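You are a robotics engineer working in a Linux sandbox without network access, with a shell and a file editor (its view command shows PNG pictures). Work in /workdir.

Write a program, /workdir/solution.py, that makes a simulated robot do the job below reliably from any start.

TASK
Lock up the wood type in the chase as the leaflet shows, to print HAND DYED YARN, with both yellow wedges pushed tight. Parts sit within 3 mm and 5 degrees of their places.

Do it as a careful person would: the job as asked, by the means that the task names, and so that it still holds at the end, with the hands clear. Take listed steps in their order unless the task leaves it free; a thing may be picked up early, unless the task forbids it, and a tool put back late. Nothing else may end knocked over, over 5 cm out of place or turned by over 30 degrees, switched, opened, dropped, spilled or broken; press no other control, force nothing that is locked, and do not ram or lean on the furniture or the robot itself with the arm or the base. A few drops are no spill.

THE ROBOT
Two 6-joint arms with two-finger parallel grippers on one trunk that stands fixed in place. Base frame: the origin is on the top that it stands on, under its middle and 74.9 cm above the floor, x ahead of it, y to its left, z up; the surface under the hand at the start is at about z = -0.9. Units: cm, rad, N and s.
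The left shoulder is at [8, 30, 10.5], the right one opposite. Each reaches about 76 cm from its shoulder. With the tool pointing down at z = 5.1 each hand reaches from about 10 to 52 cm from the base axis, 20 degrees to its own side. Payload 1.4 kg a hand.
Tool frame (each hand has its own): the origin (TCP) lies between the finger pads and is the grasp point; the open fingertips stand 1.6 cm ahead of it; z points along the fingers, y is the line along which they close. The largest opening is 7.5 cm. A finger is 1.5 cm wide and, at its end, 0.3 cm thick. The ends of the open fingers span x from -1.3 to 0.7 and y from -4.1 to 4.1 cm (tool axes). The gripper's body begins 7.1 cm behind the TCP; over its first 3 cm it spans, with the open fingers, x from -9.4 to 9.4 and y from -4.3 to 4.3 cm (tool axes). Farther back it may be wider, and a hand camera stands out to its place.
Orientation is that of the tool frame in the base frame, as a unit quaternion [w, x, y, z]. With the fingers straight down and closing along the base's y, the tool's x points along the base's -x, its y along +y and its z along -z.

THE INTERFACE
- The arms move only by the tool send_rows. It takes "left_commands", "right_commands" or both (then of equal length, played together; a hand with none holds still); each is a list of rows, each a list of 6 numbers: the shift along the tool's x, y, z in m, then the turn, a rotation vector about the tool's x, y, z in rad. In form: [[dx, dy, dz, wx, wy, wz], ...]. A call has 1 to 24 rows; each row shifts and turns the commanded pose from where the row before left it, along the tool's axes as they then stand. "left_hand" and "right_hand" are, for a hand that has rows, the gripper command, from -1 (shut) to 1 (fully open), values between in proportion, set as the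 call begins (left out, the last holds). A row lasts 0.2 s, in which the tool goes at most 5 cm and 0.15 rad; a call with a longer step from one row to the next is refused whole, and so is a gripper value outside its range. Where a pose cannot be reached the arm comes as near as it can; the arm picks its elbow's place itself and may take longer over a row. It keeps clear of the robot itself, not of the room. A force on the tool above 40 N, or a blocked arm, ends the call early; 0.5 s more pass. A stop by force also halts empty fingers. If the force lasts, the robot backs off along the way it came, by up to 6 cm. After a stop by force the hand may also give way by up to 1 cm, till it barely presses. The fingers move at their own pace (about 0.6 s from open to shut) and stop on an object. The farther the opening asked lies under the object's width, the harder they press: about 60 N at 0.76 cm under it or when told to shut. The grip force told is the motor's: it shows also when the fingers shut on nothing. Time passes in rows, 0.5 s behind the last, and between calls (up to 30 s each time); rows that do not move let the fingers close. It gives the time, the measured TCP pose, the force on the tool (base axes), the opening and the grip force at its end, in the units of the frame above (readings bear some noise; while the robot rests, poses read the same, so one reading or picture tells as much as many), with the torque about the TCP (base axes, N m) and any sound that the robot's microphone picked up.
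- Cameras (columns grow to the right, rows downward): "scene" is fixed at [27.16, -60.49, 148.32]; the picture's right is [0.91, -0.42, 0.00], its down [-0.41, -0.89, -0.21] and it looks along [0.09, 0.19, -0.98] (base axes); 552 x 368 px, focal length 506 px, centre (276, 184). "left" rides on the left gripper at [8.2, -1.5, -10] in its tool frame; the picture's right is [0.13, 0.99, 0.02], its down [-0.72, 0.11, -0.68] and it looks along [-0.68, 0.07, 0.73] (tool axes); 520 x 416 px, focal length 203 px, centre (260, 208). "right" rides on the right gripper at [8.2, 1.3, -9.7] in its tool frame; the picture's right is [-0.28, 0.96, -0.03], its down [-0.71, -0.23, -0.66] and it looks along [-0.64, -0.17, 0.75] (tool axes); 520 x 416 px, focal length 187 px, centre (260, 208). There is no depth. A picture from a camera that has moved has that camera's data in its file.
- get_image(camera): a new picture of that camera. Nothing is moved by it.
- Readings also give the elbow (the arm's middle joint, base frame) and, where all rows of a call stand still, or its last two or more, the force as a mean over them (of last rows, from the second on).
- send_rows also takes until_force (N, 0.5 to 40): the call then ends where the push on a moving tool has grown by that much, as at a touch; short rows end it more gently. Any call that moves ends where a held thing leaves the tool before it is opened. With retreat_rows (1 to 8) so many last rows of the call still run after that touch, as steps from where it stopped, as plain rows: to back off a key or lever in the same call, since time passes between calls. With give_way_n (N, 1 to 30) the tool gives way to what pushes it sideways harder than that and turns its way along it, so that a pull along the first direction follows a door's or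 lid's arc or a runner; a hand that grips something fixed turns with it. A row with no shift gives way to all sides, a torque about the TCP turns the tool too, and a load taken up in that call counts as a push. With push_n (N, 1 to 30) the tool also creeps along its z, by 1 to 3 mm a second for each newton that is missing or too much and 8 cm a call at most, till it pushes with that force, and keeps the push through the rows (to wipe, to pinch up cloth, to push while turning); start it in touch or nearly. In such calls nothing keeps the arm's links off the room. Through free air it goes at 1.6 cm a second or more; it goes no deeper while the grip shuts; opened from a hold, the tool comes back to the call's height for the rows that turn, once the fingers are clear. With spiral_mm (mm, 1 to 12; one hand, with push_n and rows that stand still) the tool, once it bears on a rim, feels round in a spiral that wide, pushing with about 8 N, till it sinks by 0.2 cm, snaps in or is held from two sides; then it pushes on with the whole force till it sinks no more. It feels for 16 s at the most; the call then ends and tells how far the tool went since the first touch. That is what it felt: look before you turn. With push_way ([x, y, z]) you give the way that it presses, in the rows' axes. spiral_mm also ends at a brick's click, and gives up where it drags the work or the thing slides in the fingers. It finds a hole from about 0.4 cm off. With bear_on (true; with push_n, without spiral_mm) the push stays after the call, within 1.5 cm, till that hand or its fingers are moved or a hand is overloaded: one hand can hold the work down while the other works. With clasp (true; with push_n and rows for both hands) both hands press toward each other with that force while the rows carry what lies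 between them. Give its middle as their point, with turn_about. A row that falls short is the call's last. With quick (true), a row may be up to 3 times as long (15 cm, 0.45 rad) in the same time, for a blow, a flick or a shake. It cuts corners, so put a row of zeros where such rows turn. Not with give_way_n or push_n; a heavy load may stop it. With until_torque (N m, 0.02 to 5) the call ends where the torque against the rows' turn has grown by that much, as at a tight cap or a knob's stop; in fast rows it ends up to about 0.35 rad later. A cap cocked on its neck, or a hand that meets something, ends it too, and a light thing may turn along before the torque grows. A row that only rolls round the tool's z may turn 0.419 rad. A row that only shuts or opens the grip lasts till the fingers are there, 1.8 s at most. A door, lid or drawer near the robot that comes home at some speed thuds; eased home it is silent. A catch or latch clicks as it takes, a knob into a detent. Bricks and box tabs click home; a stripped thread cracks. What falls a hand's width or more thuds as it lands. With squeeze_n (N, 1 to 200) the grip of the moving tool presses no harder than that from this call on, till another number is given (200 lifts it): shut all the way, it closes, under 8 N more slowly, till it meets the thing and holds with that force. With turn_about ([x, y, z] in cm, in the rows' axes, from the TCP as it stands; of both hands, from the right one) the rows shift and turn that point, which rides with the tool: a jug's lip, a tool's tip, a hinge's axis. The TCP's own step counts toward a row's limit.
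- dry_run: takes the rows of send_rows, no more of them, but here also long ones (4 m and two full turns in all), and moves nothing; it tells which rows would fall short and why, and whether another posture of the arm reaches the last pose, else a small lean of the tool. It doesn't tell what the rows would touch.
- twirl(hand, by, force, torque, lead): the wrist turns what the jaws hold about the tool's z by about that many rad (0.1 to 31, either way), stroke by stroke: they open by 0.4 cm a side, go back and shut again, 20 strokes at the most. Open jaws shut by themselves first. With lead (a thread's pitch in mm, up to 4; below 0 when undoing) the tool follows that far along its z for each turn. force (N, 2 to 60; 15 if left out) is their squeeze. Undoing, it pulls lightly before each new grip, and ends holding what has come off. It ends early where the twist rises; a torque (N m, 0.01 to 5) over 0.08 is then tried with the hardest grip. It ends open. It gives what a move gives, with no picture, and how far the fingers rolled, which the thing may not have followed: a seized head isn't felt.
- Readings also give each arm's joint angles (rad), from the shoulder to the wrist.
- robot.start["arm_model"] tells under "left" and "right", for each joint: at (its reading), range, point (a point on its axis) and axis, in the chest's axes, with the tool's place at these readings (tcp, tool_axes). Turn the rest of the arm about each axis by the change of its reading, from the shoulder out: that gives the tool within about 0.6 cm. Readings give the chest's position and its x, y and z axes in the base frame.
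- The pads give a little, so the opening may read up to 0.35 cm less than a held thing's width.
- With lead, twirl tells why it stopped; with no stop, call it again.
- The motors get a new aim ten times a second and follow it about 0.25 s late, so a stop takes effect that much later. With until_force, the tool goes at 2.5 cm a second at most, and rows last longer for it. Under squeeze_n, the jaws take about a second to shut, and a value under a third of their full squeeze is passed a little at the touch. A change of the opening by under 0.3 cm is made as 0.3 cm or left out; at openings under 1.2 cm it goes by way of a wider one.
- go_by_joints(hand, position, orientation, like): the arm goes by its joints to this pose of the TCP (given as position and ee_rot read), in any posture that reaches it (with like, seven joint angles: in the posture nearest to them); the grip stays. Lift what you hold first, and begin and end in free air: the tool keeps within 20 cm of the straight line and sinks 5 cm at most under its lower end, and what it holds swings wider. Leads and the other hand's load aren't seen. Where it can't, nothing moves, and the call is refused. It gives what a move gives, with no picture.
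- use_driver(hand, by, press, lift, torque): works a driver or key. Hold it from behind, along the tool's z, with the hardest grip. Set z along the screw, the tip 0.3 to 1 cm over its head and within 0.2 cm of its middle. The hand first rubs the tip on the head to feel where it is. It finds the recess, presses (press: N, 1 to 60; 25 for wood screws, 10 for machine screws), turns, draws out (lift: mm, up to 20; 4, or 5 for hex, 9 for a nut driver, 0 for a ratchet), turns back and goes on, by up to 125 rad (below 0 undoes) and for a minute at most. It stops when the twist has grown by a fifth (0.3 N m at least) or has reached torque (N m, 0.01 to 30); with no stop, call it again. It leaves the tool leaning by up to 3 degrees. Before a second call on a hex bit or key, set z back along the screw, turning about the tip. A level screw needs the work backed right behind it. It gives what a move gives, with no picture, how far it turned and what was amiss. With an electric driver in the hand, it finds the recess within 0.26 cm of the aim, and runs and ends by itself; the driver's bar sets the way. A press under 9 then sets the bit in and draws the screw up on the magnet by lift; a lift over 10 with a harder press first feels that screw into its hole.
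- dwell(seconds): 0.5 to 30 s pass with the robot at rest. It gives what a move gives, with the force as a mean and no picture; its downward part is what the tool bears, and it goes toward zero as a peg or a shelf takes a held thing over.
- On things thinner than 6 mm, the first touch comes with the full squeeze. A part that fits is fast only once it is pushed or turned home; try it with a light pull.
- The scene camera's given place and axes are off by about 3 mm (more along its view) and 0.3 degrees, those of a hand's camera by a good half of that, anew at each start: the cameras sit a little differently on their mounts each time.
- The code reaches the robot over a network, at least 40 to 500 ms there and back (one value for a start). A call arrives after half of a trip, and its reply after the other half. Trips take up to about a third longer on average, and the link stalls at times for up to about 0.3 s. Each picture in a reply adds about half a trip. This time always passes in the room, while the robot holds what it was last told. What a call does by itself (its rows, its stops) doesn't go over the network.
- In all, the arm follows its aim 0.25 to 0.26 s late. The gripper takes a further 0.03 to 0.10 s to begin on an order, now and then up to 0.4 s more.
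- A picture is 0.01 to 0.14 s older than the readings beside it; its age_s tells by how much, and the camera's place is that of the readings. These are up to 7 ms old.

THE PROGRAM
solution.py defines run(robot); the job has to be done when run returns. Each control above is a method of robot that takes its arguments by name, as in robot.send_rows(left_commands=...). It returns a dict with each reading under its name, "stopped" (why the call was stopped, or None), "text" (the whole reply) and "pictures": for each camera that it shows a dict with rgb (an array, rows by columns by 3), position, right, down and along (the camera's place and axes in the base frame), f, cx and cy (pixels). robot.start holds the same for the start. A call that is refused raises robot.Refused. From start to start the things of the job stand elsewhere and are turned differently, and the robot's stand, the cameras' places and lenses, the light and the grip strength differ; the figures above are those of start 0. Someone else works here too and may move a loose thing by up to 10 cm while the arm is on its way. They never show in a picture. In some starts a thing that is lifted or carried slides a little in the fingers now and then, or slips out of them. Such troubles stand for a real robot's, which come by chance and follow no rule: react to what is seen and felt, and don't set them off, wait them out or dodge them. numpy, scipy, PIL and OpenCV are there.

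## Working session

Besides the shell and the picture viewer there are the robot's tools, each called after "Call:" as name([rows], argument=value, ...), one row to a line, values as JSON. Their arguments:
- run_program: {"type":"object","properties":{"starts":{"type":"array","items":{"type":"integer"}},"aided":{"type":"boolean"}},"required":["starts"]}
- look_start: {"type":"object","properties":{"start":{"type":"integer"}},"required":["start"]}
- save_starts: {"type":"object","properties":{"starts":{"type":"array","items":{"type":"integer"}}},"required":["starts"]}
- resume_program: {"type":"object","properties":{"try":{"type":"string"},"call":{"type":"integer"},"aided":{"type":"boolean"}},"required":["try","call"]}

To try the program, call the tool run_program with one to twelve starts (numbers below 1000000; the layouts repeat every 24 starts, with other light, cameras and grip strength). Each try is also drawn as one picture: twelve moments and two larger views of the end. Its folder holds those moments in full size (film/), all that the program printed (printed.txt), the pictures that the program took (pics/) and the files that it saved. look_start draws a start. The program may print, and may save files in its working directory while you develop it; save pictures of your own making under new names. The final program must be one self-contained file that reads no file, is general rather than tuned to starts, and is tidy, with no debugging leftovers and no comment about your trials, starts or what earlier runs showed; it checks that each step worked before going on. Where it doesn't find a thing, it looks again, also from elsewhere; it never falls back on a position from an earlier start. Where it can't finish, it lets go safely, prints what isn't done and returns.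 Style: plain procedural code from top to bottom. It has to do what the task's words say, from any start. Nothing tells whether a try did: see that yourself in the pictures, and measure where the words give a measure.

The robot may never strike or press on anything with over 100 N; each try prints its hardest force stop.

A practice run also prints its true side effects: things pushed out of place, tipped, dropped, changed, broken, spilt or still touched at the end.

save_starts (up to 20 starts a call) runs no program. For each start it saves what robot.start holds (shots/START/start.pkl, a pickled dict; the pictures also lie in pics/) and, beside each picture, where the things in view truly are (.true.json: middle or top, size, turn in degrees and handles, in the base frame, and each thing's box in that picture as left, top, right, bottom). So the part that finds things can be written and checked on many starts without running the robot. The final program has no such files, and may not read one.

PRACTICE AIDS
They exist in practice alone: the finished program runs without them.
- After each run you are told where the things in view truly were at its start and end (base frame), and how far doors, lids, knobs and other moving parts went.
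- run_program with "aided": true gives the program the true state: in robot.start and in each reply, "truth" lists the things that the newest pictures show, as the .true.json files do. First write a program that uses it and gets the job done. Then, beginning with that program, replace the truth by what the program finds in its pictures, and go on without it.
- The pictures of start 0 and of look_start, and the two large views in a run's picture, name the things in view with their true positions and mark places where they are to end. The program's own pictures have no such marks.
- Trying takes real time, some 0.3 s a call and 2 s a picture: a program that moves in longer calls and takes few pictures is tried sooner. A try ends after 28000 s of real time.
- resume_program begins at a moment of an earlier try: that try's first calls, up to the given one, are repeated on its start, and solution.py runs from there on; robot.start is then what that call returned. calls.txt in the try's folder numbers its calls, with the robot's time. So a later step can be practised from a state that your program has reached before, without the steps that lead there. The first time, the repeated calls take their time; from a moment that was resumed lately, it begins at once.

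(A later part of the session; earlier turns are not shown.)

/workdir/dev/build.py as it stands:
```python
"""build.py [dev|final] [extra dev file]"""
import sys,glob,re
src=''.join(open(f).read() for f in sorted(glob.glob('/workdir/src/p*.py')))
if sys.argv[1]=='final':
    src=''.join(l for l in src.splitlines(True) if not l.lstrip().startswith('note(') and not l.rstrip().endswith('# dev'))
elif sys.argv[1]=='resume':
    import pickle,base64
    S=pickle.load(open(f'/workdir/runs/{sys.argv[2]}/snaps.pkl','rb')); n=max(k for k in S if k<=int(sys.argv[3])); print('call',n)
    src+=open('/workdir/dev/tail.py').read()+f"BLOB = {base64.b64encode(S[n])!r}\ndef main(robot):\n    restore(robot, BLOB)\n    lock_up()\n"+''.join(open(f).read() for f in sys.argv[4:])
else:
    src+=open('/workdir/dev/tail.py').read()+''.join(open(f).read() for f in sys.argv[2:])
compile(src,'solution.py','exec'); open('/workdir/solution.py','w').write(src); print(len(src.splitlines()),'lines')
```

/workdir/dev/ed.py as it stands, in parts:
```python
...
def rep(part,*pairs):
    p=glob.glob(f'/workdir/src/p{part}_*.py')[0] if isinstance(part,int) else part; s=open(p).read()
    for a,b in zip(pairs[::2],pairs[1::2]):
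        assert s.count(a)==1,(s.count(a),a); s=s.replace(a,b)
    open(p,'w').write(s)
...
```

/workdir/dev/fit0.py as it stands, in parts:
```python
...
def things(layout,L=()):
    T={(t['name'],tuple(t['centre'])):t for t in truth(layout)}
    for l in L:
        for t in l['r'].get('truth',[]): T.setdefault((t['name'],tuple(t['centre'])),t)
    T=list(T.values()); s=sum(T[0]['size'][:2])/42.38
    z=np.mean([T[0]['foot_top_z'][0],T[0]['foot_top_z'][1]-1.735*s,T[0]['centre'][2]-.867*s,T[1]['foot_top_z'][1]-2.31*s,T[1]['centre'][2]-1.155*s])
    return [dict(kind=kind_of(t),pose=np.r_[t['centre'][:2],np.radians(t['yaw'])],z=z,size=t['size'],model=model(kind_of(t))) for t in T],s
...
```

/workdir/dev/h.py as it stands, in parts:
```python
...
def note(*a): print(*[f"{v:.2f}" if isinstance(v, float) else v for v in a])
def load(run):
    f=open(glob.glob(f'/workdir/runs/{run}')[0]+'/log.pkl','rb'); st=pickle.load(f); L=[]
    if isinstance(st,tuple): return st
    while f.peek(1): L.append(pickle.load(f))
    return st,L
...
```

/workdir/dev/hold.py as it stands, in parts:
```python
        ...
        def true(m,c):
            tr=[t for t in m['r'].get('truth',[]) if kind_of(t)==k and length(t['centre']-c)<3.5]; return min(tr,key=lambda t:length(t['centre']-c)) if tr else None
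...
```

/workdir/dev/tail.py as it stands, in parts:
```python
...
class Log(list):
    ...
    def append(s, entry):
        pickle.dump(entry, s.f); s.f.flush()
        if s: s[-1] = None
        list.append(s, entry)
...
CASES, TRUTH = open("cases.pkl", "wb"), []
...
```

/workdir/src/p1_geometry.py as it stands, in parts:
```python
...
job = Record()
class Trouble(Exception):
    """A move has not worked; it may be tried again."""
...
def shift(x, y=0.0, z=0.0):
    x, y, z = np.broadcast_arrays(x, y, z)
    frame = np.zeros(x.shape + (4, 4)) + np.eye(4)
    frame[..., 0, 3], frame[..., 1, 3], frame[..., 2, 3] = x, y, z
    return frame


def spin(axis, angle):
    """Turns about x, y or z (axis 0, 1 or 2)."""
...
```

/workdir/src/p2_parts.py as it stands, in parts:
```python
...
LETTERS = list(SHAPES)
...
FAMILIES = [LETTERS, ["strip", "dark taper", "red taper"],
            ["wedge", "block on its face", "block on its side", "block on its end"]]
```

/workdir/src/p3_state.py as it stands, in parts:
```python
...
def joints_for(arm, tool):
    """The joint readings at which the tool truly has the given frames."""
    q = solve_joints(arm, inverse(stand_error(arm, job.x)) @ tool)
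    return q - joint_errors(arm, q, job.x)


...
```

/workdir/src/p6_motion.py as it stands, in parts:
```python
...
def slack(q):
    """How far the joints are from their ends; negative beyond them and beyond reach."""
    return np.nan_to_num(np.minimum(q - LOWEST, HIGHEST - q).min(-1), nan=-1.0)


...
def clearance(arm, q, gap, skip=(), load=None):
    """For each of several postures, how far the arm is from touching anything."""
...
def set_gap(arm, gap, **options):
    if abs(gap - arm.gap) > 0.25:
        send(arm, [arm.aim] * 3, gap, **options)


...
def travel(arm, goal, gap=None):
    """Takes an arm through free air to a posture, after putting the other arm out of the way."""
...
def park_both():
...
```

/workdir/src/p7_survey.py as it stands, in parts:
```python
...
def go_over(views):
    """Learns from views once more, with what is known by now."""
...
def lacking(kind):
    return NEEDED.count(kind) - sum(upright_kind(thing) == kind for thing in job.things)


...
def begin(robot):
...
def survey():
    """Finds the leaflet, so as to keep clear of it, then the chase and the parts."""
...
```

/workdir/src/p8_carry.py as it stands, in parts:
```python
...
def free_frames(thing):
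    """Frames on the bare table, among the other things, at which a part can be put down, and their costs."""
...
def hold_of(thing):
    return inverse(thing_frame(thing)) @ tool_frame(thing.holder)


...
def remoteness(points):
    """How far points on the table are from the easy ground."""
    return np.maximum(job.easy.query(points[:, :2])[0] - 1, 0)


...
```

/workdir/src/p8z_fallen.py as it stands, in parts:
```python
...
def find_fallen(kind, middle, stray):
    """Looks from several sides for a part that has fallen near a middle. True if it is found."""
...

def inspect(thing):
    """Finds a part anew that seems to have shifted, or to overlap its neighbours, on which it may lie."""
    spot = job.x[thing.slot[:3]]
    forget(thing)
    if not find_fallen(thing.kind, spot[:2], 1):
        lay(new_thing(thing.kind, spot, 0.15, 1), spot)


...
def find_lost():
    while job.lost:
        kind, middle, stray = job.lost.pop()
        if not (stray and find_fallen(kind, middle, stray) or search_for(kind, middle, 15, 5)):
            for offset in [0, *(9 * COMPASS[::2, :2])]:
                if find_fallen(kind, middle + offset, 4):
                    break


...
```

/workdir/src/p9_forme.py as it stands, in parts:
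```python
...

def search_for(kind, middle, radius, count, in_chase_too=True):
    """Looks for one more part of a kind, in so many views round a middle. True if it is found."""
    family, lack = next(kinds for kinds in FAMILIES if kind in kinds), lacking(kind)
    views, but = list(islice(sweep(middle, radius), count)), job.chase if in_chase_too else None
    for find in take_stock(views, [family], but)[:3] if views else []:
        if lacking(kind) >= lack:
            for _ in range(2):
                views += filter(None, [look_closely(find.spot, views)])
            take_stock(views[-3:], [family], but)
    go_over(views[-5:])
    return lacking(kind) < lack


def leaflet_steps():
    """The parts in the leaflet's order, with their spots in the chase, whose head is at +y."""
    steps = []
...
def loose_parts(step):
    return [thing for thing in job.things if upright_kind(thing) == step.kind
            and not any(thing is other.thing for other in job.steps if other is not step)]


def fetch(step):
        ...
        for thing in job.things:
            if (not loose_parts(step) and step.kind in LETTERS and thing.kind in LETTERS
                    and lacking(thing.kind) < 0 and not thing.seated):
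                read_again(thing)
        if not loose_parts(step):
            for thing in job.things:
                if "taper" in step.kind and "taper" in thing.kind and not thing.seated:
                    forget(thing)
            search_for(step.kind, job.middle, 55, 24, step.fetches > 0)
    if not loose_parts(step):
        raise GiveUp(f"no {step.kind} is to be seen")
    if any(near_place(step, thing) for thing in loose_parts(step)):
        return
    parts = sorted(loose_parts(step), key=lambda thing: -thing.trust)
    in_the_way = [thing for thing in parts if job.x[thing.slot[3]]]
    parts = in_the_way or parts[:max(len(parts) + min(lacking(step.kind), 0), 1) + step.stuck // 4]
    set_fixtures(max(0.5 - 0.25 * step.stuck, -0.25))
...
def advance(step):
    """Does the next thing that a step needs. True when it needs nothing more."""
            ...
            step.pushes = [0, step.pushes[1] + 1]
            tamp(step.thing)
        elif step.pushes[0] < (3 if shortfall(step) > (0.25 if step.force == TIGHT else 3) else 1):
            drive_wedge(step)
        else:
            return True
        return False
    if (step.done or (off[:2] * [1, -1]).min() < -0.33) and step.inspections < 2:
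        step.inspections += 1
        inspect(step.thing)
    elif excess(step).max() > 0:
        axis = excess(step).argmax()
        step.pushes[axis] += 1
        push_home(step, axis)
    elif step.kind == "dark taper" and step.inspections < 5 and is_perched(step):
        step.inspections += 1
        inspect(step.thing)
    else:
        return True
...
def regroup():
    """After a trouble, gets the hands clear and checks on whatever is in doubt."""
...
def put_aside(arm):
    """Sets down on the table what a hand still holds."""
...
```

```bash
cd /workdir && cat > /tmp/e.py <<'E'
exec(open('dev/ed.py').read())
rep('src/p9_forme.py',
'''def search_for(kind, middle, radius, count, in_chase_too=True):
    """Looks for one more part of a kind, in so many views round a middle. True if it is found."""
    family, lack = next(kinds for kinds in FAMILIES if kind in kinds), lacking(kind)
''','''def search_for(kind, middle, radius, count, may_have_tumbled, in_chase_too=True):
    """Looks for one more part of a kind, in so many views round a middle. True if it is found."""
    family, lack, known = next(kinds for kinds in FAMILIES if kind in kinds), lacking(kind), len(job.things)
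''',
'''    go_over(views[-5:])
    return lacking(kind) < lack
''','''    go_over(views[-5:])
    if may_have_tumbled and kind not in LETTERS and job.things[known:]:
        # On its side a plain block may pass for an upright one, or for another of its family.
        inspect(min(job.things[known:], key=lambda thing: thing.kind != kind), kind)
    return lacking(kind) < lack
''',
'''search_for(step.kind, job.middle, 55, 24, step.fetches > 0)''',
'''search_for(step.kind, job.middle, 55, 24, step.fetches > 0, in_chase_too=step.fetches > 0)''',
'''        step.inspections += 1
        inspect(step.thing)
    elif excess''','''        step.inspections += 1
        inspect(step.thing, step.kind)
    elif excess''',
'''        step.inspections += 1
        inspect(step.thing)
    else''','''        step.inspections += 1
        inspect(step.thing, step.kind)
    else''')
rep('src/p8z_fallen.py',
'''def inspect(thing):
    """Finds a part anew that seems to have shifted, or to overlap its neighbours, on which it may lie."""
''','''def inspect(thing, kind):
    """Finds a thing anew, as a part of a kind: it may have shifted, or lie on its side or on its neighbours."""
''','''    if not find_fallen(thing.kind, spot[:2], 1):''','''    if not find_fallen(kind, spot[:2], 1):''',
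'''search_for(kind, middle, 15, 5))''','''search_for(kind, middle, 15, 5, stray > 0))''')
E
python /tmp/e.py; awk '/^def (go_over|look)\(/{p=1;print;next} /^def /{p=0} p' src/*.py; grep -n "forget(" src/*.py
cat > dev/m_side.py <<'E'

def true_of(kind):
    for T in TRUTH[::-1]:
        for t in T:
            if kind in t.get("name", t.get("thing", "")): return {k: v for k, v in t.items() if k not in ("box", "name", "size")}
def main(robot):
    begin(robot); survey(); rng = np.random.default_rng(int(abs(job.middle[0]) * 1000))
    for j in [14, 15, 16, 14]:
        step = job.steps[j]; tossed, trouble = False, None
        for _ in range(14):
            try:
                if trouble: regroup()
                trouble = None
                if job.lost and tossed == 1:
                    k, m, s = job.lost.pop(); a = rng.uniform(0, 6.3); job.lost.append((k, m + rng.uniform(3, 13) * np.array([np.cos(a), np.sin(a)]), s)); tossed = 2
                find_lost()
                parts = loose_parts(step)
                if tossed: note("STATE", [(t.kind, job.x[t.slot[:4]]) for t in parts], true_of(step.kind))
                thing = step.thing
                if thing and thing.holder and not tossed:
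                    arm = thing.holder
                    for _ in range(300):
                        frames = free_frames(thing)[0]; frame = frames[np.argsort(remoteness(frames[:, :3, 3]) + rng.random(len(frames)))[0]]
                        frame = frame @ shift(0, 0, rng.uniform(4, 6)) @ spin(0, rng.choice([-1, 1]) * rng.uniform(0.7, 1.2))
                        q = joints_for(arm, frame @ hold_of(thing))
                        if slack(q) > 0.1 and clearance(arm, q[None], arm.gap + 1, load=thing)[0] > 1: break
                    travel(arm, q); set_gap(arm, arm.gap + 2); set_gap(arm, 0); tossed = 1
                    raise Trouble("TOSSED " + thing.kind)
                if tossed and lacking(step.kind) <= 0 and all(t.kind == step.kind and not t.holder for t in parts):
                    note("UPRIGHT", step.kind, true_of(step.kind)); break
                if thing and thing.holder and thing.kind == step.kind: put_aside(thing.holder)
                else: advance(step)
            except Trouble as t:
                trouble = t; note("TROUBLE", t)
            except GiveUp as t:
                note("GIVEUP", t); break
        else: note("FAILED", step.kind)
    park_both()
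E
python dev/build.py dev dev/m_side.py; python - <<'E'
import json,glob
f=sorted(glob.glob('/workdir/shots/*/pics/*scene.true.json'))[0]; print(json.load(open(f))[-1] if isinstance(json.load(open(f)),list) else list(json.load(open(f)).items())[-1])
E
```

```text
def look(arm):
    view = new_view(job.robot.get_image(camera=arm.name)["pictures"][arm.name], arm)
    take_in(view)
    return view


def go_over(views):
    """Learns from views once more, with what is known by now."""
    now = [arm.q for arm in job.arms]
    for view in views:
        note_joints(view.arm, view.q)
        view.frame = None
        take_in(view)
    for arm, q in zip(job.arms, now):
        note_joints(arm, q)


src/p3_state.py:120:def forget(thing):
src/p7_survey.py:269:                forget(thing)
src/p7_survey.py:401:        forget(thing)
src/p7_survey.py:514:                forget(thing)
src/p8z_fallen.py:148:    forget(thing)
src/p8z_fallen.py:174:    forget(thing)
src/p9_forme.py:293:                    forget(thing)
src/p9_forme.py:390:            forget(thing)
2823 lines
('things', [{'name': 'iron chase', 'centre': [44.9, -22.7, 0.0], 'size': [20.4, 21.9, 1.7], 'yaw': -31.0, 'tilt': 0, 'foot_top_z': [-0.9, 0.9], 'box': [240, 114, 313, 191]}, {'name': 'letter n block', 'centre': [66.8, -18.4, 0.3], 'size': [3.2, 4.2, 2.3], 'yaw': -104.0, 'tilt': 0, 'foot_top_z': [-0.9, 1.4], 'box': [329, 104, 345, 118]}, {'name': 'letter a block', 'centre': [42.6, -3.5, 0.3], 'size': [3.6, 4.2, 2.3], 'yaw': 3.0, 'tilt': 0, 'foot_top_z': [-0.9, 1.4], 'box': [237, 91, 254, 109]}, {'name': 'letter h block', 'centre': [35.4, -7.1, 0.3], 'size': [3.3, 4.2, 2.3], 'yaw': 16.0, 'tilt': 0, 'foot_top_z': [-0.9, 1.4], 'box': [220, 111, 237, 129]}, {'name': 'furniture strip', 'centre': [57.6, -28.7, 0.0], 'size':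 [13.4, 1.3, 1.8], 'yaw': 60.0, 'tilt': 0, 'foot_top_z': [-0.9, 0.9], 'box': [320, 130, 328, 175]}, {'name': 'letter d block', 'centre': [31.1, -36.2, 0.3], 'size': [3.4, 4.2, 2.3], 'yaw': -168.0, 'tilt': 0, 'foot_top_z': [-0.9, 1.4], 'box': [246, 201, 263, 220]}, {'name': 'letter e block', 'centre': [63.8, -51.5, 0.3], 'size': [3.0, 4.2, 2.3], 'yaw': 160.0, 'tilt': 0, 'foot_top_z': [-0.9, 1.4], 'box': [370, 204, 383, 220]}, {'name': 'letter y block', 'centre': [34.2, 0.5, 0.3], 'size': [3.8, 4.2, 2.3], 'yaw': -32.0, 'tilt': 0, 'foot_top_z': [-0.9, 1.4], 'box': [208, 92, 223, 108]}, {'name': 'letter d block', 'centre': [13.4, 2.3, 0.3], 'size': [3.4, 4.2, 2.3], 'yaw': 54.0, 'tilt': 0, 'foot_top_z': [-0.9, 1.4], 'box': [142, 114, 159, 129]}, {'name': 'furniture strip', 'centre': [36.1, -44.9, 0.0], 'size': [13.4, 1.3, 1.8], 'yaw': 42.0, 'tilt': 0, 'foot_top_z': [-0.9, 0.9], 'box': [271, 209, 293, 252]}, {'name': 'letter n block', 'centre': [10.6, -15.4, 0.3], 'size': [3.2, 4.2, 2.3], 'yaw': 86.0, 'tilt': 0, 'foot_top_z': [-0.9, 1.4], 'box': [155, 169, 166, 184]}, {'name': 'letter r block', 'centre': [20.5, -38.3, 0.3], 'size': [2.9, 4.2, 2.3], 'yaw': 10.0, 'tilt': 0, 'foot_top_z': [-0.9, 1.4], 'box': [216, 223, 232, 241]}, {'name': 'letter a block', 'centre': [28.7, -13.4, 0.3], 'size': [3.6, 4.2, 2.3], 'yaw': 54.0, 'tilt': 0, 'foot_top_z': [-0.9, 1.4], 'box': [208, 139, 225, 152]}, {'name': 'letter y block', 'centre': [76.2, -25.7, 0.3], 'size': [3.8, 4.2, 2.3], 'yaw': -38.0, 'tilt': 0, 'foot_top_z': [-0.9, 1.4], 'box': [367, 111, 382, 128]}, {'name': 'dark taper stick', 'centre': [63.6, -33.3, 0.0], 'size': [14.9, 3.1, 1.8], 'yaw': 54.0, 'tilt': 0, 'foot_top_z': [-0.9, 0.9], 'box': [339, 133, 358, 182]}, {'name': 'red taper stick', 'centre': [77.7, -38.7, 0.0], 'size':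 [13.3, 2.9, 1.8], 'yaw': 51.0, 'tilt': 0, 'foot_top_z': [-0.9, 0.9], 'box': [389, 133, 401, 178]}])
```

Call:
run_program(starts=[89,400,401,402,403,404], aided=true)

```text
start 89: the program ran to its end; ended at 989 s after 306 calls; force stops 0; side effects: none; picture: runs/054_start89/film.png
truly, at the start (base frame, cm): iron chase middle [48.1, -26.0, 0.0], turned -49.0 degrees; letter d block middle [56.8, -37.2, 0.3], turned -75.0 degrees; letter n block middle [68.1, -61.5, 0.3], turned -95.0 degrees; letter a block middle [34.2, -39.2, 0.3], turned -18.0 degrees; letter h block middle [66.9, -28.5, 0.3], turned -47.0 degrees; furniture strip middle [72.6, -38.9, 0.1], turned 115.0 degrees; letter d block middle [20.4, -29.3, 0.3], turned 36.0 degrees; letter e block middle [12.4, -16.1, 0.3], turned -112.0 degrees; letter y block middle [45.8, 11.9, 0.3], turned -15.0 degrees; letter d block middle [19.0, -11.0, 0.3], turned 145.0 degrees; furniture strip middle [42.7, -49.3, 0.1], turned -46.0 degrees; letter n block middle [27.6, -15.9, 0.3], turned 125.0 degrees; letter r block middle [33.4, -12.5, 0.3], turned 161.0 degrees; letter a block middle [25.4, -7.9, 0.3], turned 131.0 degrees; letter y block middle [44.2, -5.5, 0.3], turned -163.0 degrees; dark taper stick middle [46.2, -68.5, 0.1], turned 54.0 degrees
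truly, at the end (base frame, cm): iron chase middle [48.1, -26.0, 0.0], turned -49.0 degrees; letter d block middle [56.8, -37.2, 0.3], turned -75.0 degrees; letter n block middle [68.1, -61.5, 0.3], turned -95.0 degrees; letter a block middle [34.2, -39.2, 0.3], turned -18.0 degrees; letter h block middle [66.9, -28.5, 0.3], turned -47.0 degrees; furniture strip middle [72.6, -38.9, 0.1], turned 115.0 degrees; letter d block middle [20.4, -29.3, 0.3], turned 36.0 degrees; letter e block middle [12.4, -16.1, 0.3], turned -112.0 degrees; letter y block middle [45.8, 11.9, 0.3], turned -15.0 degrees; letter d block middle [19.0, -11.0, 0.3], turned 145.0 degrees; furniture strip middle [42.7, -49.3, 0.1], turned -46.0 degrees; letter n block middle [27.6, -15.9, 0.3], turned 125.0 degrees; letter r block middle [33.4, -12.5, 0.3], turned 161.0 degrees; letter a block middle [25.4, -7.9, 0.3], turned 131.0 degrees; letter y block middle [44.2, -5.5, 0.3], turned -163.0 degrees; dark taper stick middle [56.4, -48.3, 0.1], turned -47.0 degrees
calls 306 real 1235 cpu 346 mem 572

start 400: the program ran to its end; ended at 854 s after 254 calls; force stops 0; side effects: none; picture: runs/054_start400/film.png
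truly, at the start (base frame, cm): iron chase middle [31.0, -0.9, 0.3], turned -104.0 degrees; letter d block middle [24.1, -17.6, 0.6], turned 124.0 degrees; letter n block middle [48.9, 16.3, 0.6], turned 151.0 degrees; letter a block middle [52.6, 21.2, 0.6], turned 46.0 degrees; letter h block middle [48.6, 5.1, 0.6], turned 131.0 degrees; furniture strip middle [21.1, -34.9, 0.4], turned -169.0 degrees; letter d block middle [18.6, 19.0, 0.6], turned 72.0 degrees; letter e block middle [37.9, -27.6, 0.6], turned 149.0 degrees; letter y block middle [40.5, -19.4, 0.6], turned 91.0 degrees; letter d block middle [16.7, 28.6, 0.6], turned -89.0 degrees; furniture strip middle [51.4, -39.3, 0.4], turned 34.0 degrees; letter n block middle [32.2, -19.5, 0.6], turned 94.0 degrees; letter r block middle [33.0, 16.3, 0.6], turned 95.0 degrees; letter a block middle [25.8, 20.9, 0.6], turned -116.0 degrees; letter y block middle [33.3, 36.2, 0.6], turned -175.0 degrees; dark taper stick middle [14.9, 6.7, 0.4], turned 70.0 degrees
truly, at the end (base frame, cm): iron chase middle [31.0, -0.9, 0.3], turned -104.0 degrees; letter d block middle [24.1, -17.6, 0.6], turned 124.0 degrees; letter n block middle [48.9, 16.3, 0.6], turned 151.0 degrees; letter a block middle [52.6, 21.2, 0.6], turned 46.0 degrees; letter h block middle [48.6, 5.1, 0.6], turned 131.0 degrees; furniture strip middle [21.1, -34.9, 0.4], turned -169.0 degrees; letter d block middle [18.6, 19.0, 0.6], turned 72.0 degrees; letter d block middle [16.7, 28.6, 0.6], turned -89.0 degrees; furniture strip middle [51.4, -39.3, 0.4], turned 34.0 degrees; letter r block middle [33.0, 16.3, 0.6], turned 95.0 degrees; letter a block middle [25.8, 20.9, 0.6], turned -116.0 degrees; letter y block middle [33.3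, 36.2, 0.6], turned -175.0 degrees; dark taper stick middle [29.9, 25.4, 0.4], turned 171.0 degrees; red taper stick middle [18.5, 13.1, 0.4], turned 9.0 degrees; wedge quoin middle [40.1, 10.8, 0.5], turned -25.0 degrees; wedge quoin middle [19.7, -26.4, 1.7], turned -29.0 degrees
calls 254 real 1051 cpu 250 mem 526

start 401: the program ran to its end; ended at 799 s after 229 calls; force stops 0; side effects: none; picture: runs/054_start401/film.png
truly, at the start (base frame, cm): iron chase middle [48.1, -26.0, 0.0], turned -49.0 degrees; letter d block middle [56.8, -37.2, 0.3], turned -75.0 degrees; letter n block middle [68.1, -61.5, 0.3], turned -95.0 degrees; letter a block middle [34.2, -39.2, 0.3], turned -18.0 degrees; letter h block middle [66.9, -28.5, 0.3], turned -47.0 degrees; furniture strip middle [72.6, -38.9, 0.1], turned 115.0 degrees; letter d block middle [20.4, -29.3, 0.3], turned 36.0 degrees; letter e block middle [12.4, -16.1, 0.3], turned -112.0 degrees; letter y block middle [45.8, 11.9, 0.3], turned -15.0 degrees; letter d block middle [19.0, -11.0, 0.3], turned 145.0 degrees; furniture strip middle [42.7, -49.3, 0.1], turned -46.0 degrees; letter n block middle [27.6, -15.9, 0.3], turned 125.0 degrees; letter r block middle [33.4, -12.5, 0.3], turned 161.0 degrees; letter a block middle [25.4, -7.9, 0.3], turned 131.0 degrees; letter y block middle [44.2, -5.5, 0.3], turned -163.0 degrees; dark taper stick middle [46.2, -68.5, 0.1], turned 54.0 degrees
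truly, at the end (base frame, cm): iron chase middle [48.1, -26.0, 0.0], turned -49.0 degrees; letter d block middle [56.8, -37.2, 0.3], turned -75.0 degrees; letter n block middle [68.1, -61.5, 0.3], turned -95.0 degrees; letter a block middle [34.2, -39.2, 0.3], turned -18.0 degrees; letter h block middle [66.9, -28.5, 0.3], turned -47.0 degrees; furniture strip middle [72.6, -38.9, 0.1], turned 115.0 degrees; letter d block middle [20.4, -29.3, 0.3], turned 36.0 degrees; letter e block middle [12.4, -16.1, 0.3], turned -112.0 degrees; letter y block middle [45.8, 11.9, 0.3], turned -15.0 degrees; letter d block middle [19.0, -11.0, 0.3], turned 145.0 degrees; furniture strip middle [42.6, -49.4, 0.1], turned -47.0 degrees; letter n block middle [27.6, -15.9, 0.3], turned 125.0 degrees; letter r block middle [33.4, -12.5, 0.3], turned 161.0 degrees; letter a block middle [25.4, -7.9, 0.3], turned 131.0 degrees; letter y block middle [44.2, -5.5, 0.3], turned -163.0 degrees; dark taper stick middle [50.4, -44.5, 0.1], turned -16.0 degrees
calls 229 real 1080 cpu 298 mem 559

start 402: the program ran to its end; ended at 1425 s after 458 calls; force stops 0; side effects: none; picture: runs/054_start402/film.png
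truly, at the start (base frame, cm): iron chase middle [29.2, -28.4, 0.2], turned -88.0 degrees; letter d block middle [43.3, -20.3, 0.4], turned 106.0 degrees; letter n block middle [20.0, 7.2, 0.4], turned -41.0 degrees; letter a block middle [7.0, -7.8, 0.4], turned -171.0 degrees; letter h block middle [33.9, -68.9, 0.4], turned 138.0 degrees; furniture strip middle [60.7, -58.5, 0.2], turned 85.0 degrees; letter d block middle [14.5, -29.5, 0.4], turned -144.0 degrees; letter e block middle [44.2, -51.6, 0.4], turned 91.0 degrees; letter y block middle [47.3, -63.0, 0.4], turned 29.0 degrees; letter d block middle [46.3, -0.1, 0.4], turned -90.0 degrees; furniture strip middle [26.4, -50.4, 0.2], turned 23.0 degrees; letter n block middle [13.8, -12.3, 0.4], turned 76.0 degrees; letter r block middle [19.3, -7.9, 0.4], turned -60.0 degrees; letter a block middle [41.7, -14.4, 0.4], turned -98.0 degrees; letter y block middle [26.7, -10.7, 0.4], turned 46.0 degrees; dark taper stick middle [4.5, -55.6, 0.2], turned 178.0 degrees
truly, at the end (base frame, cm): iron chase middle [29.2, -28.4, 0.2], turned -88.0 degrees; letter d block middle [43.3, -20.3, 0.4], turned 106.0 degrees; letter n block middle [20.0, 7.2, 0.4], turned -41.0 degrees; letter a block middle [7.0, -7.8, 0.4], turned -171.0 degrees; letter h block middle [33.9, -68.9, 0.4], turned 138.0 degrees; furniture strip middle [60.7, -58.5, 0.2], turned 85.0 degrees; letter d block middle [14.5, -29.5, 0.4], turned -144.0 degrees; letter e block middle [44.2, -51.6, 0.4], turned 91.0 degrees; letter y block middle [47.3, -63.0, 0.4], turned 29.0 degrees; letter d block middle [46.3, -0.1, 0.4], turned -90.0 degrees; furniture strip middle [26.4, -50.4, 0.2], turned 23.0 degrees; letter n block middle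 [13.8, -12.3, 0.4], turned 76.0 degrees; letter r block middle [19.3, -7.9, 0.4], turned -60.0 degrees; letter a block middle [41.7, -14.4, 0.4], turned -98.0 degrees; letter y block middle [26.7, -10.7, 0.4], turned 46.0 degrees; dark taper stick middle [34.3, -45.6, 0.2], turned 20.0 degrees
calls 458 real 1529 cpu 388 mem 576

start 403: the program ran to its end; ended at 1093 s after 308 calls; force stops 0; side effects: none; picture: runs/054_start403/film.png
truly, at the start (base frame, cm): iron chase middle [30.4, -8.8, 0.3], turned -83.0 degrees; letter d block middle [46.0, 1.1, 0.6], turned -17.0 degrees; letter n block middle [13.4, 12.1, 0.6], turned 58.0 degrees; letter a block middle [10.9, 4.3, 0.6], turned -137.0 degrees; letter h block middle [39.9, -28.3, 0.6], turned 170.0 degrees; furniture strip middle [29.9, -37.1, 0.4], turned -177.0 degrees; letter d block middle [47.2, -28.0, 0.6], turned 47.0 degrees; letter y block middle [22.5, 21.2, 0.6], turned -32.0 degrees; letter d block middle [21.8, 11.0, 0.6], turned 19.0 degrees; furniture strip middle [16.5, -32.7, 0.4], turned -83.0 degrees; letter n block middle [33.6, 28.9, 0.6], turned 134.0 degrees; letter r block middle [39.9, -43.1, 0.6], turned 112.0 degrees; letter a block middle [30.2, 8.9, 0.6], turned -16.0 degrees; letter y block middle [44.3, 9.4, 0.6], turned -108.0 degrees; dark taper stick middle [13.0, -16.6, 0.4], turned -69.0 degrees; red taper stick middle [32.3, -23.4, 0.4], turned -173.0 degrees
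truly, at the end (base frame, cm): iron chase middle [30.4, -8.8, 0.3], turned -83.0 degrees; letter d block middle [46.0, 1.1, 0.6], turned -17.0 degrees; letter a block middle [2.8, 9.5, 0.6], turned -145.0 degrees; letter h block middle [39.9, -28.3, 0.6], turned 170.0 degrees; furniture strip middle [29.9, -37.1, 0.4], turned -177.0 degrees; letter d block middle [47.2, -28.0, 0.6], turned 47.0 degrees; letter e block middle [14.9, 28.0, 0.6], turned -122.0 degrees; letter y block middle [22.5, 21.2, 0.6], turned -32.0 degrees; furniture strip middle [16.5, -32.7, 0.4], turned -83.0 degrees; letter n block middle [33.6, 28.9, 0.6], turned 134.0 degrees; letter r block middle [39.9, -43.1, 0.6], turned 112.0 degrees; letter a block middle [30.2, 8.9, 0.6], turned -16.0 degrees; letter y block middle [44.3, 9.4, 0.6], turned -108.0 degrees; dark taper stick middle [30.7, -22.2, 0.4], turned -150.0 degrees; red taper stick middle [22.9, 14.3, 0.4], turned -19.0 degrees; wedge quoin middle [35.0, -34.0, 0.3], turned 164.0 degrees
calls 308 real 1288 cpu 325 mem 570

start 404: the program ran to its end; ended at 650 s after 166 calls; force stops 0; side effects: none; picture: runs/054_start404/film.png
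truly, at the start (base frame, cm): iron chase middle [40.6, -26.3, 0.5], turned -50.0 degrees; letter d block middle [41.9, -4.0, 0.8], turned -101.0 degrees; letter n block middle [51.7, -14.2, 0.8], turned 74.0 degrees; letter a block middle [27.8, -38.5, 0.8], turned 54.0 degrees; letter h block middle [58.3, -21.6, 0.8], turned -56.0 degrees; furniture strip middle [79.2, -39.2, 0.5], turned -41.0 degrees; letter d block middle [35.0, -10.1, 0.8], turned -21.0 degrees; letter e block middle [21.7, -2.2, 0.8], turned -144.0 degrees; letter y block middle [62.2, -28.6, 0.8], turned 89.0 degrees; letter d block middle [26.2, -45.1, 0.8], turned 160.0 degrees; furniture strip middle [50.5, -42.9, 0.5], turned 36.0 degrees; letter n block middle [72.5, -48.2, 0.8], turned -132.0 degrees; letter r block middle [13.4, -8.2, 0.8], turned 112.0 degrees; letter a block middle [39.0, 11.0, 0.8], turned -123.0 degrees; letter y block middle [44.0, -60.6, 0.8], turned -5.0 degrees; dark taper stick middle [54.1, -48.2, 0.5], turned -158.0 degrees
truly, at the end (base frame, cm): iron chase middle [40.6, -26.3, 0.5], turned -50.0 degrees; letter d block middle [41.9, -4.0, 0.8], turned -101.0 degrees; letter n block middle [51.7, -14.2, 0.8], turned 74.0 degrees; letter a block middle [27.8, -38.5, 0.8], turned 54.0 degrees; letter h block middle [58.3, -21.6, 0.8], turned -56.0 degrees; furniture strip middle [79.2, -39.2, 0.5], turned -41.0 degrees; letter d block middle [35.0, -10.1, 0.8], turned -21.0 degrees; letter e block middle [21.7, -2.2, 0.8], turned -144.0 degrees; letter y block middle [62.2, -28.6, 0.8], turned 89.0 degrees; furniture strip middle [50.5, -42.9, 0.5], turned 36.0 degrees; letter n block middle [72.5, -48.2, 0.8], turned -132.0 degrees; letter r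 block middle [13.4, -8.2, 0.8], turned 112.0 degrees; letter a block middle [39.0, 11.0, 0.8], turned -123.0 degrees; letter y block middle [44.0, -60.6, 0.8], turned -5.0 degrees; dark taper stick middle [26.8, 14.2, 0.5], turned 72.0 degrees; red taper stick middle [19.2, 22.5, 0.5], turned -26.0 degrees
calls 166 real 901 cpu 271 mem 569
```

```bash
cd /workdir; for d in runs/054*; do echo == $d; grep "TROUBLE\|score \|located\|UPRIGHT\|FAILED\|GIVEUP\|roll \|Error" $d/notes.txt | sed "s/'foot_top_z'/z/; s/'centre'/c/" | cut -c1-150; done
```

```text
== runs/054_start400
66 TROUBLE TOSSED dark taper
74 score dark taper 0.52
74 located dark taper [13.81  0.71 -2.02  0.    0.    0.  ] False 0.52
74 UPRIGHT dark taper {c: [13.5, 0.7, 0.4], 'yaw': 64.0, 'tilt': 0, z: [-0.6, 1.3]}
88 TROUBLE TOSSED red taper
97 score red taper 0.40
97 located red taper [18.77 13.16  0.15  0.    0.    0.  ] False 0.40
97 UPRIGHT red taper {c: [18.5, 13.1, 0.4], 'yaw': 9.0, 'tilt': 0, z: [-0.6, 1.3]}
110 TROUBLE TOSSED wedge
119 score wedge 0.71
119 located wedge fallen on face 0 [ 19.96 -26.4    2.58   0.     0.     0.  ] False 0.71
227 FAILED wedge
241 TROUBLE TOSSED dark taper
252 score dark taper 0.43
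252 located dark taper [30.17 25.5  -0.16  0.    0.    0.  ] False 0.43
252 UPRIGHT dark taper {c: [29.9, 25.4, 0.4], 'yaw': 171.0, 'tilt': 0, z: [-0.6, 1.3]}
== runs/054_start401
75 TROUBLE the fingers have missed the dark taper
80 TROUBLE the dark taper is not where it was
88 TROUBLE the dark taper is gone
111 TROUBLE TOSSED dark taper
122 score dark taper 0.51
122 located dark taper [25.58 16.43 -0.75  0.    0.    0.  ] False 0.51
122 UPRIGHT dark taper {c: [24.8, 16.5, 0.1], 'yaw': 138.0, 'tilt': 0, z: [-0.8, 0.9]}
137 TROUBLE TOSSED red taper
147 score red taper 0.57
147 located red taper [14.93 -5.61 -0.17  0.    0.    0.  ] False 0.57
147 UPRIGHT red taper None
159 TROUBLE TOSSED wedge
169 score wedge 0.55
169 located wedge fallen on face 1 [39.11  6.5   2.59  0.    0.    0.  ] False 0.55
205 score wedge 0.74
205 located wedge [41.04  7.91  2.28  0.    0.    0.  ] False 0.74
205 UPRIGHT wedge None
217 TROUBLE TOSSED dark taper
227 score dark taper 0.37
227 located dark taper [ 50.97 -44.89   2.86   0.     0.     0.  ] False 0.37
227 UPRIGHT dark taper {c: [50.4, -44.5, 0.1], 'yaw': -16.0, 'tilt': 0, z: [-0.8, 0.9]}
== runs/054_start402
89 TROUBLE TOSSED dark taper
97 score dark taper 0.46
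97 located dark taper fallen on face 2 [16.75  0.04  1.5   0.    0.    0.  ] False 0.46
97 roll 0.07
117 score dark taper 0.20
138 score dark taper 0.47
138 located dark taper [23.69 -0.79 -3.08  0.    0.    0.  ] False 0.47
138 UPRIGHT dark taper {c: [24.5, -0.9, 0.2], 'yaw': 3.0, 'tilt': 0, z: [-0.7, 1.0]}
150 TROUBLE TOSSED red taper
159 score red taper 0.41
159 located red taper fallen on face 2 [  6.59 -55.8    1.24   0.     0.     0.  ] False 0.41
159 roll 0.02
181 score red taper 0.61
181 located red taper fallen on face 2 [  6.54 -55.88   1.23   0.     0.     0.  ] False 0.61
181 roll 0.03
200 score red taper 0.52
200 located red taper fallen on face 2 [  6.55 -55.83   1.19   0.     0.     0.  ] False 0.52
200 roll 0.01
219 score red taper 0.54
219 located red taper fallen on face 2 [  6.58 -55.74   1.18   0.     0.     0.  ] False 0.54
219 roll 0.08
235 score red taper 0.58
235 located red taper fallen on face 1 [  6.02 -57.11   1.02   0.05  -0.17   0.02] False 0.58
253 roll 0.02
270 score red taper 0.56
270 located red taper fallen on face 1 [ 11.01 -52.47   1.64  -0.02  -0.16  -0.05] False 0.56
288 roll 0.35
305 score red taper 0.55
305 located red taper [ 12.37 -51.99  -1.94   0.     0.     0.  ] False 0.55
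305 UPRIGHT red taper None
316 TROUBLE TOSSED wedge
325 score wedge 0.53
325 located wedge fallen on face 1 [ 31.39 -10.11   1.51   0.     0.     0.  ] False 0.53
435 FAILED wedge
446 TROUBLE TOSSED dark taper
456 score dark taper 0.44
456 located dark taper [ 33.94 -45.44  -2.77   0.     0.     0.  ] False 0.44
456 UPRIGHT dark taper {c: [34.3, -45.6, 0.2], 'yaw': 20.0, 'tilt': 0, z: [-0.7, 1.0]}
== runs/054_start403
79 TROUBLE TOSSED dark taper
88 score dark taper 0.48
88 located dark taper [11.09 -3.41  2.19  0.    0.    0.  ] False 0.48
88 UPRIGHT dark taper {c: [11.8, -3.7, 0.4], 'yaw': -55.0, 'tilt': 0, z: [-0.6, 1.3]}
102 TROUBLE TOSSED red taper
113 score red taper 0.49
113 located red taper [22.18 14.67 -0.33  0.    0.    0.  ] False 0.49
113 UPRIGHT red taper {c: [22.9, 14.3, 0.4], 'yaw': -19.0, 'tilt': 0, z: [-0.6, 1.3]}
125 TROUBLE TOSSED wedge
137 score wedge 0.19
164 score wedge 0.53
164 located wedge fallen on face 1 [34.22 12.16  3.07  1.34 -0.52 -0.01] False 0.53
169 TROUBLE something is in the way down
202 score wedge 0.69
202 located wedge fallen on face 1 [ 34.21 -33.82  -1.87   0.     0.     0.  ] False 0.69
284 FAILED wedge
295 TROUBLE TOSSED dark taper
305 score dark taper 0.41
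305 located dark taper [ 29.97 -21.86   0.52   0.     0.     0.  ] False 0.41
305 UPRIGHT dark taper {c: [30.7, -22.2, 0.4], 'yaw': -150.0, 'tilt': 0, z: [-0.6, 1.3]}
== runs/054_start404
86 TROUBLE TOSSED dark taper
96 score dark taper 0.42
96 located dark taper [14.81  9.06  0.41  0.    0.    0.  ] False 0.42
96 UPRIGHT dark taper {c: [15.5, 9.1, 0.5], 'yaw': -157.0, 'tilt': 0, z: [-0.4, 1.4]}
109 TROUBLE TOSSED red taper
122 score red taper 0.37
122 located red taper [18.6  22.55 -0.45  0.    0.    0.  ] False 0.37
122 UPRIGHT red taper None
134 TROUBLE TOSSED wedge
143 score wedge 0.52
143 located wedge [ 53.28 -51.89   0.88   0.     0.     0.  ] False 0.52
143 UPRIGHT wedge None
156 TROUBLE TOSSED dark taper
164 score dark taper 0.60
164 located dark taper [26.14 14.28 -1.88  0.    0.    0.  ] False 0.60
164 UPRIGHT dark taper {c: [26.8, 14.2, 0.5], 'yaw': 72.0, 'tilt': 0, z: [-0.4, 1.4]}
== runs/054_start89
89 TROUBLE TOSSED dark taper
101 score dark taper 0.29
123 score dark taper 0.44
123 located dark taper [43.02  3.62 -0.3   0.    0.    0.  ] False 0.44
123 UPRIGHT dark taper {c: [42.3, 3.9, 0.1], 'yaw': 163.0, 'tilt': 0, z: [-0.8, 0.9]}
131 TROUBLE stopped in row 9 (right hand): the held thing left the tool; the commanded pose is now the measured one
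143 score red taper 0.50
143 located red taper [ 60.72 -50.58  -2.59   0.     0.     0.  ] False 0.50
156 TROUBLE TOSSED red taper
167 score red taper 0.34
187 score red taper 0.53
187 located red taper fallen on face 1 [ 28.05 -50.26  -2.49   0.12  -0.17  -0.02] False 0.53
214 roll 0.21
231 score red taper 0.46
231 located red taper [ 28.85 -46.82  -1.57   0.     0.     0.  ] False 0.46
231 UPRIGHT red taper None
242 TROUBLE TOSSED wedge
253 score wedge 0.62
253 located wedge fallen on face 0 [ 18.77 -22.63   0.32   0.     0.     0.  ] False 0.62
280 score wedge 0.57
280 located wedge [ 30.36 -27.67   2.29   0.     0.     0.  ] False 0.57
280 UPRIGHT wedge None
294 TROUBLE TOSSED dark taper
304 score dark taper 0.37
304 located dark taper [ 56.86 -48.64   2.31   0.     0.     0.  ] False 0.37
304 UPRIGHT dark taper {c: [56.4, -48.3, 0.1], 'yaw': -47.0, 'tilt': 0, z: [-0.8, 0.9]}
```

```bash
cd /workdir && cat dev/h.py | head -50; for f in far b1 b7 c1 c6 e1 q1 r1 x1 y1 z1 l20 l17 l18; do echo "-- $f: $(head -c 300 dev/$f.py | tr '\n' ' ')"; done; grep -h "leaflet.*chase.*\] \[" runs/0{2,3,4,5}*/notes.txt | wc -l
```

```text
import os; os.environ['OMP_NUM_THREADS']='1'; os.environ['OPENBLAS_NUM_THREADS']='1'
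import glob,pickle,time,sys,json
sys.path.insert(0,'/workdir/dev')
from u import grid,truth
for _f in sorted(glob.glob('/workdir/src/p*.py')): exec(compile(open(_f).read(),_f,'exec'))
np.set_printoptions(precision=2,suppress=True,linewidth=170)
def kind_of(t): return t['name'][7].upper() if 'letter' in t['name'] else dict(i='chase',f='strip',d='dark taper',r='red taper',w='wedge').get(t['name'][0],t['name'])
YAW0={'dark taper':180}
def true_things(layout,L=()):
    T={}
    for t in [t for l in L for t in l['r'].get('truth',[])]+[t for s in range(layout%24,60,24) for c in('scene','left','right') for t in json.load(open(f'/workdir/shots/{s}/pics/000_{c}.true.json'))['things']]:
        if not any(k[0]==t['name'] and np.hypot(k[1]-t['centre'][0],k[2]-t['centre'][1])<.5 for k in T): T[(t['name'],*t['centre'][:2])]=t
    T=[t for t in T.values() if 'leaflet' not in t['name']]; c=[t for t in T if 'chase' in t['name']][0]; s=sum(c['size'][:2])/42.38
    z=np.mean([[t['foot_top_z'][0],t['foot_top_z'][1]-SHAPES[kind_of(t)].top*s,t['centre'][2]-SHAPES[kind_of(t)].top*s/2] for t in T])
    return [(kind_of(t),np.r_[t['centre'][:2],np.radians(t['yaw']+YAW0.get(kind_of(t),0))]) for t in T],s,z
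def fake(start):
    job.x=np.zeros(0); job.cov=np.zeros((0,0)); job.things=[]; new_states([-.4,1],[.6,.05])
    job.arms=[new_arm('left',1,start),new_arm('right',-1,start)]; job.scene_bracket=new_errors([.3,.3,.005,.5,.005,.005]); job.fixtures=np.zeros((0,6,4)); job.looks=0
RUNS=[('008_start24',24),('008_start5',5),('008_start17',17),('005_start13',13),('004_start3',3)]
def rgbof(flat): return np.clip((np.exp(flat.image[...,:3])-.12)*255*flat.image[...,3:],0,255).astype(np.uint8)
def overlay(view,k=1.5,rot=True):
    im=cv2.resize(view.rgb,None,fx=k,fy=k,interpolation=cv2.INTER_CUBIC)
    im[cv2.resize(cv2.morphologyEx(view.image[...,3],cv2.MORPH_GRADIENT,np.ones((2,2))),im.shape[1::-1])>.4]=(0,0,255)
    for t in job.things:
        fr=shape_frame(t); p,sh=edges_in_view(view,t.shape,fr,t)
        for u in pixels(view,inverse(camera_frame(view))@fr,p[sh]):
            if abs(u).max()<3000: cv2.circle(im,tuple(np.round(((u+.5)*k-.5)*16).astype(int)),10,(0,255,0) if t.seen==job.looks else (0,200,255),-1,cv2.LINE_AA,4)
    return np.ascontiguousarray(im[::-1,::-1]) if rot else im
def note(*a): print(*[f"{v:.2f}" if isinstance(v, float) else v for v in a])
def load(run):
    f=open(glob.glob(f'/workdir/runs/{run}')[0]+'/log.pkl','rb'); st=pickle.load(f); L=[]
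    if isinstance(st,tuple): return st
    while f.peek(1): L.append(pickle.load(f))
    return st,L
def pic(l):
    k,p=next(iter(l['r']['pictures'].items())); return {**p,'rgb':cv2.imdecode(p['rgb'],1)}
class Stub:
    """kinematics only"""
    class Refused(Exception): pass
    def __init__(s,start): s.start=start; s.r={k:v for k,v in start.items()}; s.r.update(stopped=None,text=''); s.rows=0; s.calls=0
    def setq(s,arm,q): s.r[arm.name+'_joint angles']=[-arm.side*q[0],q[1],0,q[2],q[3],np.pi/2+arm.side*q[4],arm.side*q[5]]
    def get_image(s,camera): return dict(pictures={camera:s.start['pictures'][camera]},text='')
    def send_rows(s,**kw):
        s.calls+=1
        for arm in job.arms:
            if arm.name+'_commands' in kw:
                T=links(arm,arm.aim)[3]; rows=np.array(kw[arm.name+'_commands']); s.rows+=len(rows)
                assert len(rows)<=24 and length(rows[:,:3]).max()<.05 and length(rows[:,3:]).max()<.15 and np.isfinite(rows).all()
                for r in rows:
                    S=shift(*r[:3]*100); S[:3,:3]=Rotation.from_rotvec(r[3:]).as_matrix(); T=T@S
-- far: exec(open('dev/h.py').read()) for n in range(24):     L=[]     for d in glob.glob('runs/01[4-8]_start*'):         if int(d.split('start')[1])%24==n and os.path.exists(d+'/log.pkl') and os.path.getsize(d+'/log.pkl')<1.5e8: L=[l for l in pickle.load(open(d+'/log.pkl','rb'))[1][:70] if 'r' in l]; break
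-- b1: # b1.py FAMILY N... : scores of the finds against the truth exec(open('dev/h.py').read()); exec(os.environ.get('X','')) def cached(n):     vars(job).update(vars(pickle.load(open(f'cache/{n}.pkl','rb'))))     for v in job.views: v.image=np.dstack([log_colours(v.rgb),v.image[...,3]]).astype(np.float32
-- b7: __name__='x'; exec(open('dev/b1.py').read()) SC=[.86,.9,.94,.97,1,1.03,1.06,1.1,1.15] def resized(k,s):     sh=letter_shape(k)     for x in (sh,sh.block): x.outline=x.outline*s; x.edges[:,:2]*=s     sh.edges[:,4:6]*=s     return sh for n in sys.argv[1:]:     cached(n); job.things=[job.chase]; out=[]
-- c1: # calibrate cameras against the truth, save views with true things exec(open('dev/h.py').read()) loosen0=loosen; loosen=lambda *a:None for f in sorted(glob.glob('/tmp/j_*.pkl'))[int(sys.argv[1])::2]:     vars(job).update(vars(pickle.load(open(f,'rb')))); views=job.views; old=job.things; x0=job.x.cop
-- c6: exec(open('dev/h.py').read()) R=sorted(sum([pickle.load(open('/tmp/R%d'%i,'rb')) for i in (0,1)],[]),key=lambda e:(e.kind[0],-e.score)); ims=[] f=lambda c:'%.0f %.0f %.0f'%(100*c[0],100*(c[0]-c[1]),100*(c[1]-c[2])) for e in R:     im=np.pad(e.im,((34,0),(0,6),(0,0)))     for i,t in enumerate(['%s %s
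-- e1: def run(robot):     init(robot); h='right'     print(ik(h,*S['cmd'][h]),robot.start['right_joint angles'])     print(robot.start.keys()); print(robot.start['truth'] if len(str(robot.start['truth']))<300 else str(robot.start['truth'])[:600])     for i in range(2):         r=robot.send_rows(right_comm
-- q1: src=open('dev/ver.py').read().split("if __name__")[0]; exec(src) from scipy.optimize import least_squares V={v.name[:3]:v for v in views_of('038_start72',55) if v.name[:3] in('661','664','675','677','683')} o=SHAPES['dark taper'].outline; T=STICK_TOP; C=lambda i,z:[*o[i],z] D={'661':((520,0,200,150)
-- r1: exec(open('dev/h.py').read()) import re from multiprocessing import Pool def one(d):     st,L=load(d[5:]); out=[]; n=0; leads=[]     for l in open(d+'/notes.txt'):         m=re.match(r'(\d+) fetch ([A-Z]) \[(.*?)\]',l)         if not m: continue         c=int(m[1]); i=next((j for j in range(c,min(c+
-- x1:  import pickle np.set_printoptions(precision=2,suppress=True,linewidth=160) LOG=[] def readq(arm,r):     q=np.array(r[arm.name+'_joint angles']); s=arm.side     return np.array([-s*q[0],q[1],q[3],q[4],s*(q[5]-np.pi/2),s*q[6]]) def send(arm,qs,tag='',**kw):     p0,R0=arm.cmd; rows=[]     for q in qs:
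-- y1: exec(open('dev/h.py').read()) snapshot('020_start14',170); t0=time.time(); job.easy=easy_ground(); print(time.time()-t0) A=[t for t in job.things if t.kind=='A' and job.x[t.slot[0]]>60][0]; arm=job.arms[0] print(remoteness(thing_frame(A)[None,:3,3]+lattice([-6,-3,0],[-6,-3,0,3],[0])).reshape(3,4)) f
-- z1: exec(open('dev/h.py').read()) print(snapshot('021_start22',1103,True)) w=job.steps[-1].thing; step=job.steps[-1] place=in_chase(step.spot); way=place[:3,0] plain=strain; R=[] def strain(arm,thing,tools,gaps):     c=plain(arm,thing,tools,gaps); q=np.nan_to_num(joints_for(arm,tools))     p,r=arm_balls
-- l20: exec(open('/workdir/dev/h.py').read()) import zlib np.set_printoptions(legacy='1.25'); N=0 for f in sorted(glob.glob('runs/0[2-9]*/snaps.pkl')):     run=f.split('/')[1]     if int(run[:3])<24 or 'INJECT' in open(f'runs/{run}/notes.txt').read(): continue     S=pickle.load(open(f,'rb')); worst={}; mos
-- l17: exec(open('/workdir/dev/sv.py').read()) V,T=cached(int(sys.argv[1])); print([(k,sp.round(1)) for k,sp in T if k in FAMILIES[1]]); print([(t.kind,job.x[t.slot[:3]].round(1)) for t in job.things if t.kind in FAMILIES[1]]) job.things=[t for t in job.things if t.kind in LETTERS or t.kind=='chase']; ims=
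-- l18: exec(open('/workdir/dev/h.py').read()) np.set_printoptions(legacy='1.25') def upto_chase(run):     st,L=load(run); begin(Stub(st))     scenes, close_views = [soften(scene_view(st))], [soften(arm.lens) for arm in job.arms]     for l in L:         if l['name']=='get_image': scenes.append(soften(scene_
99
```

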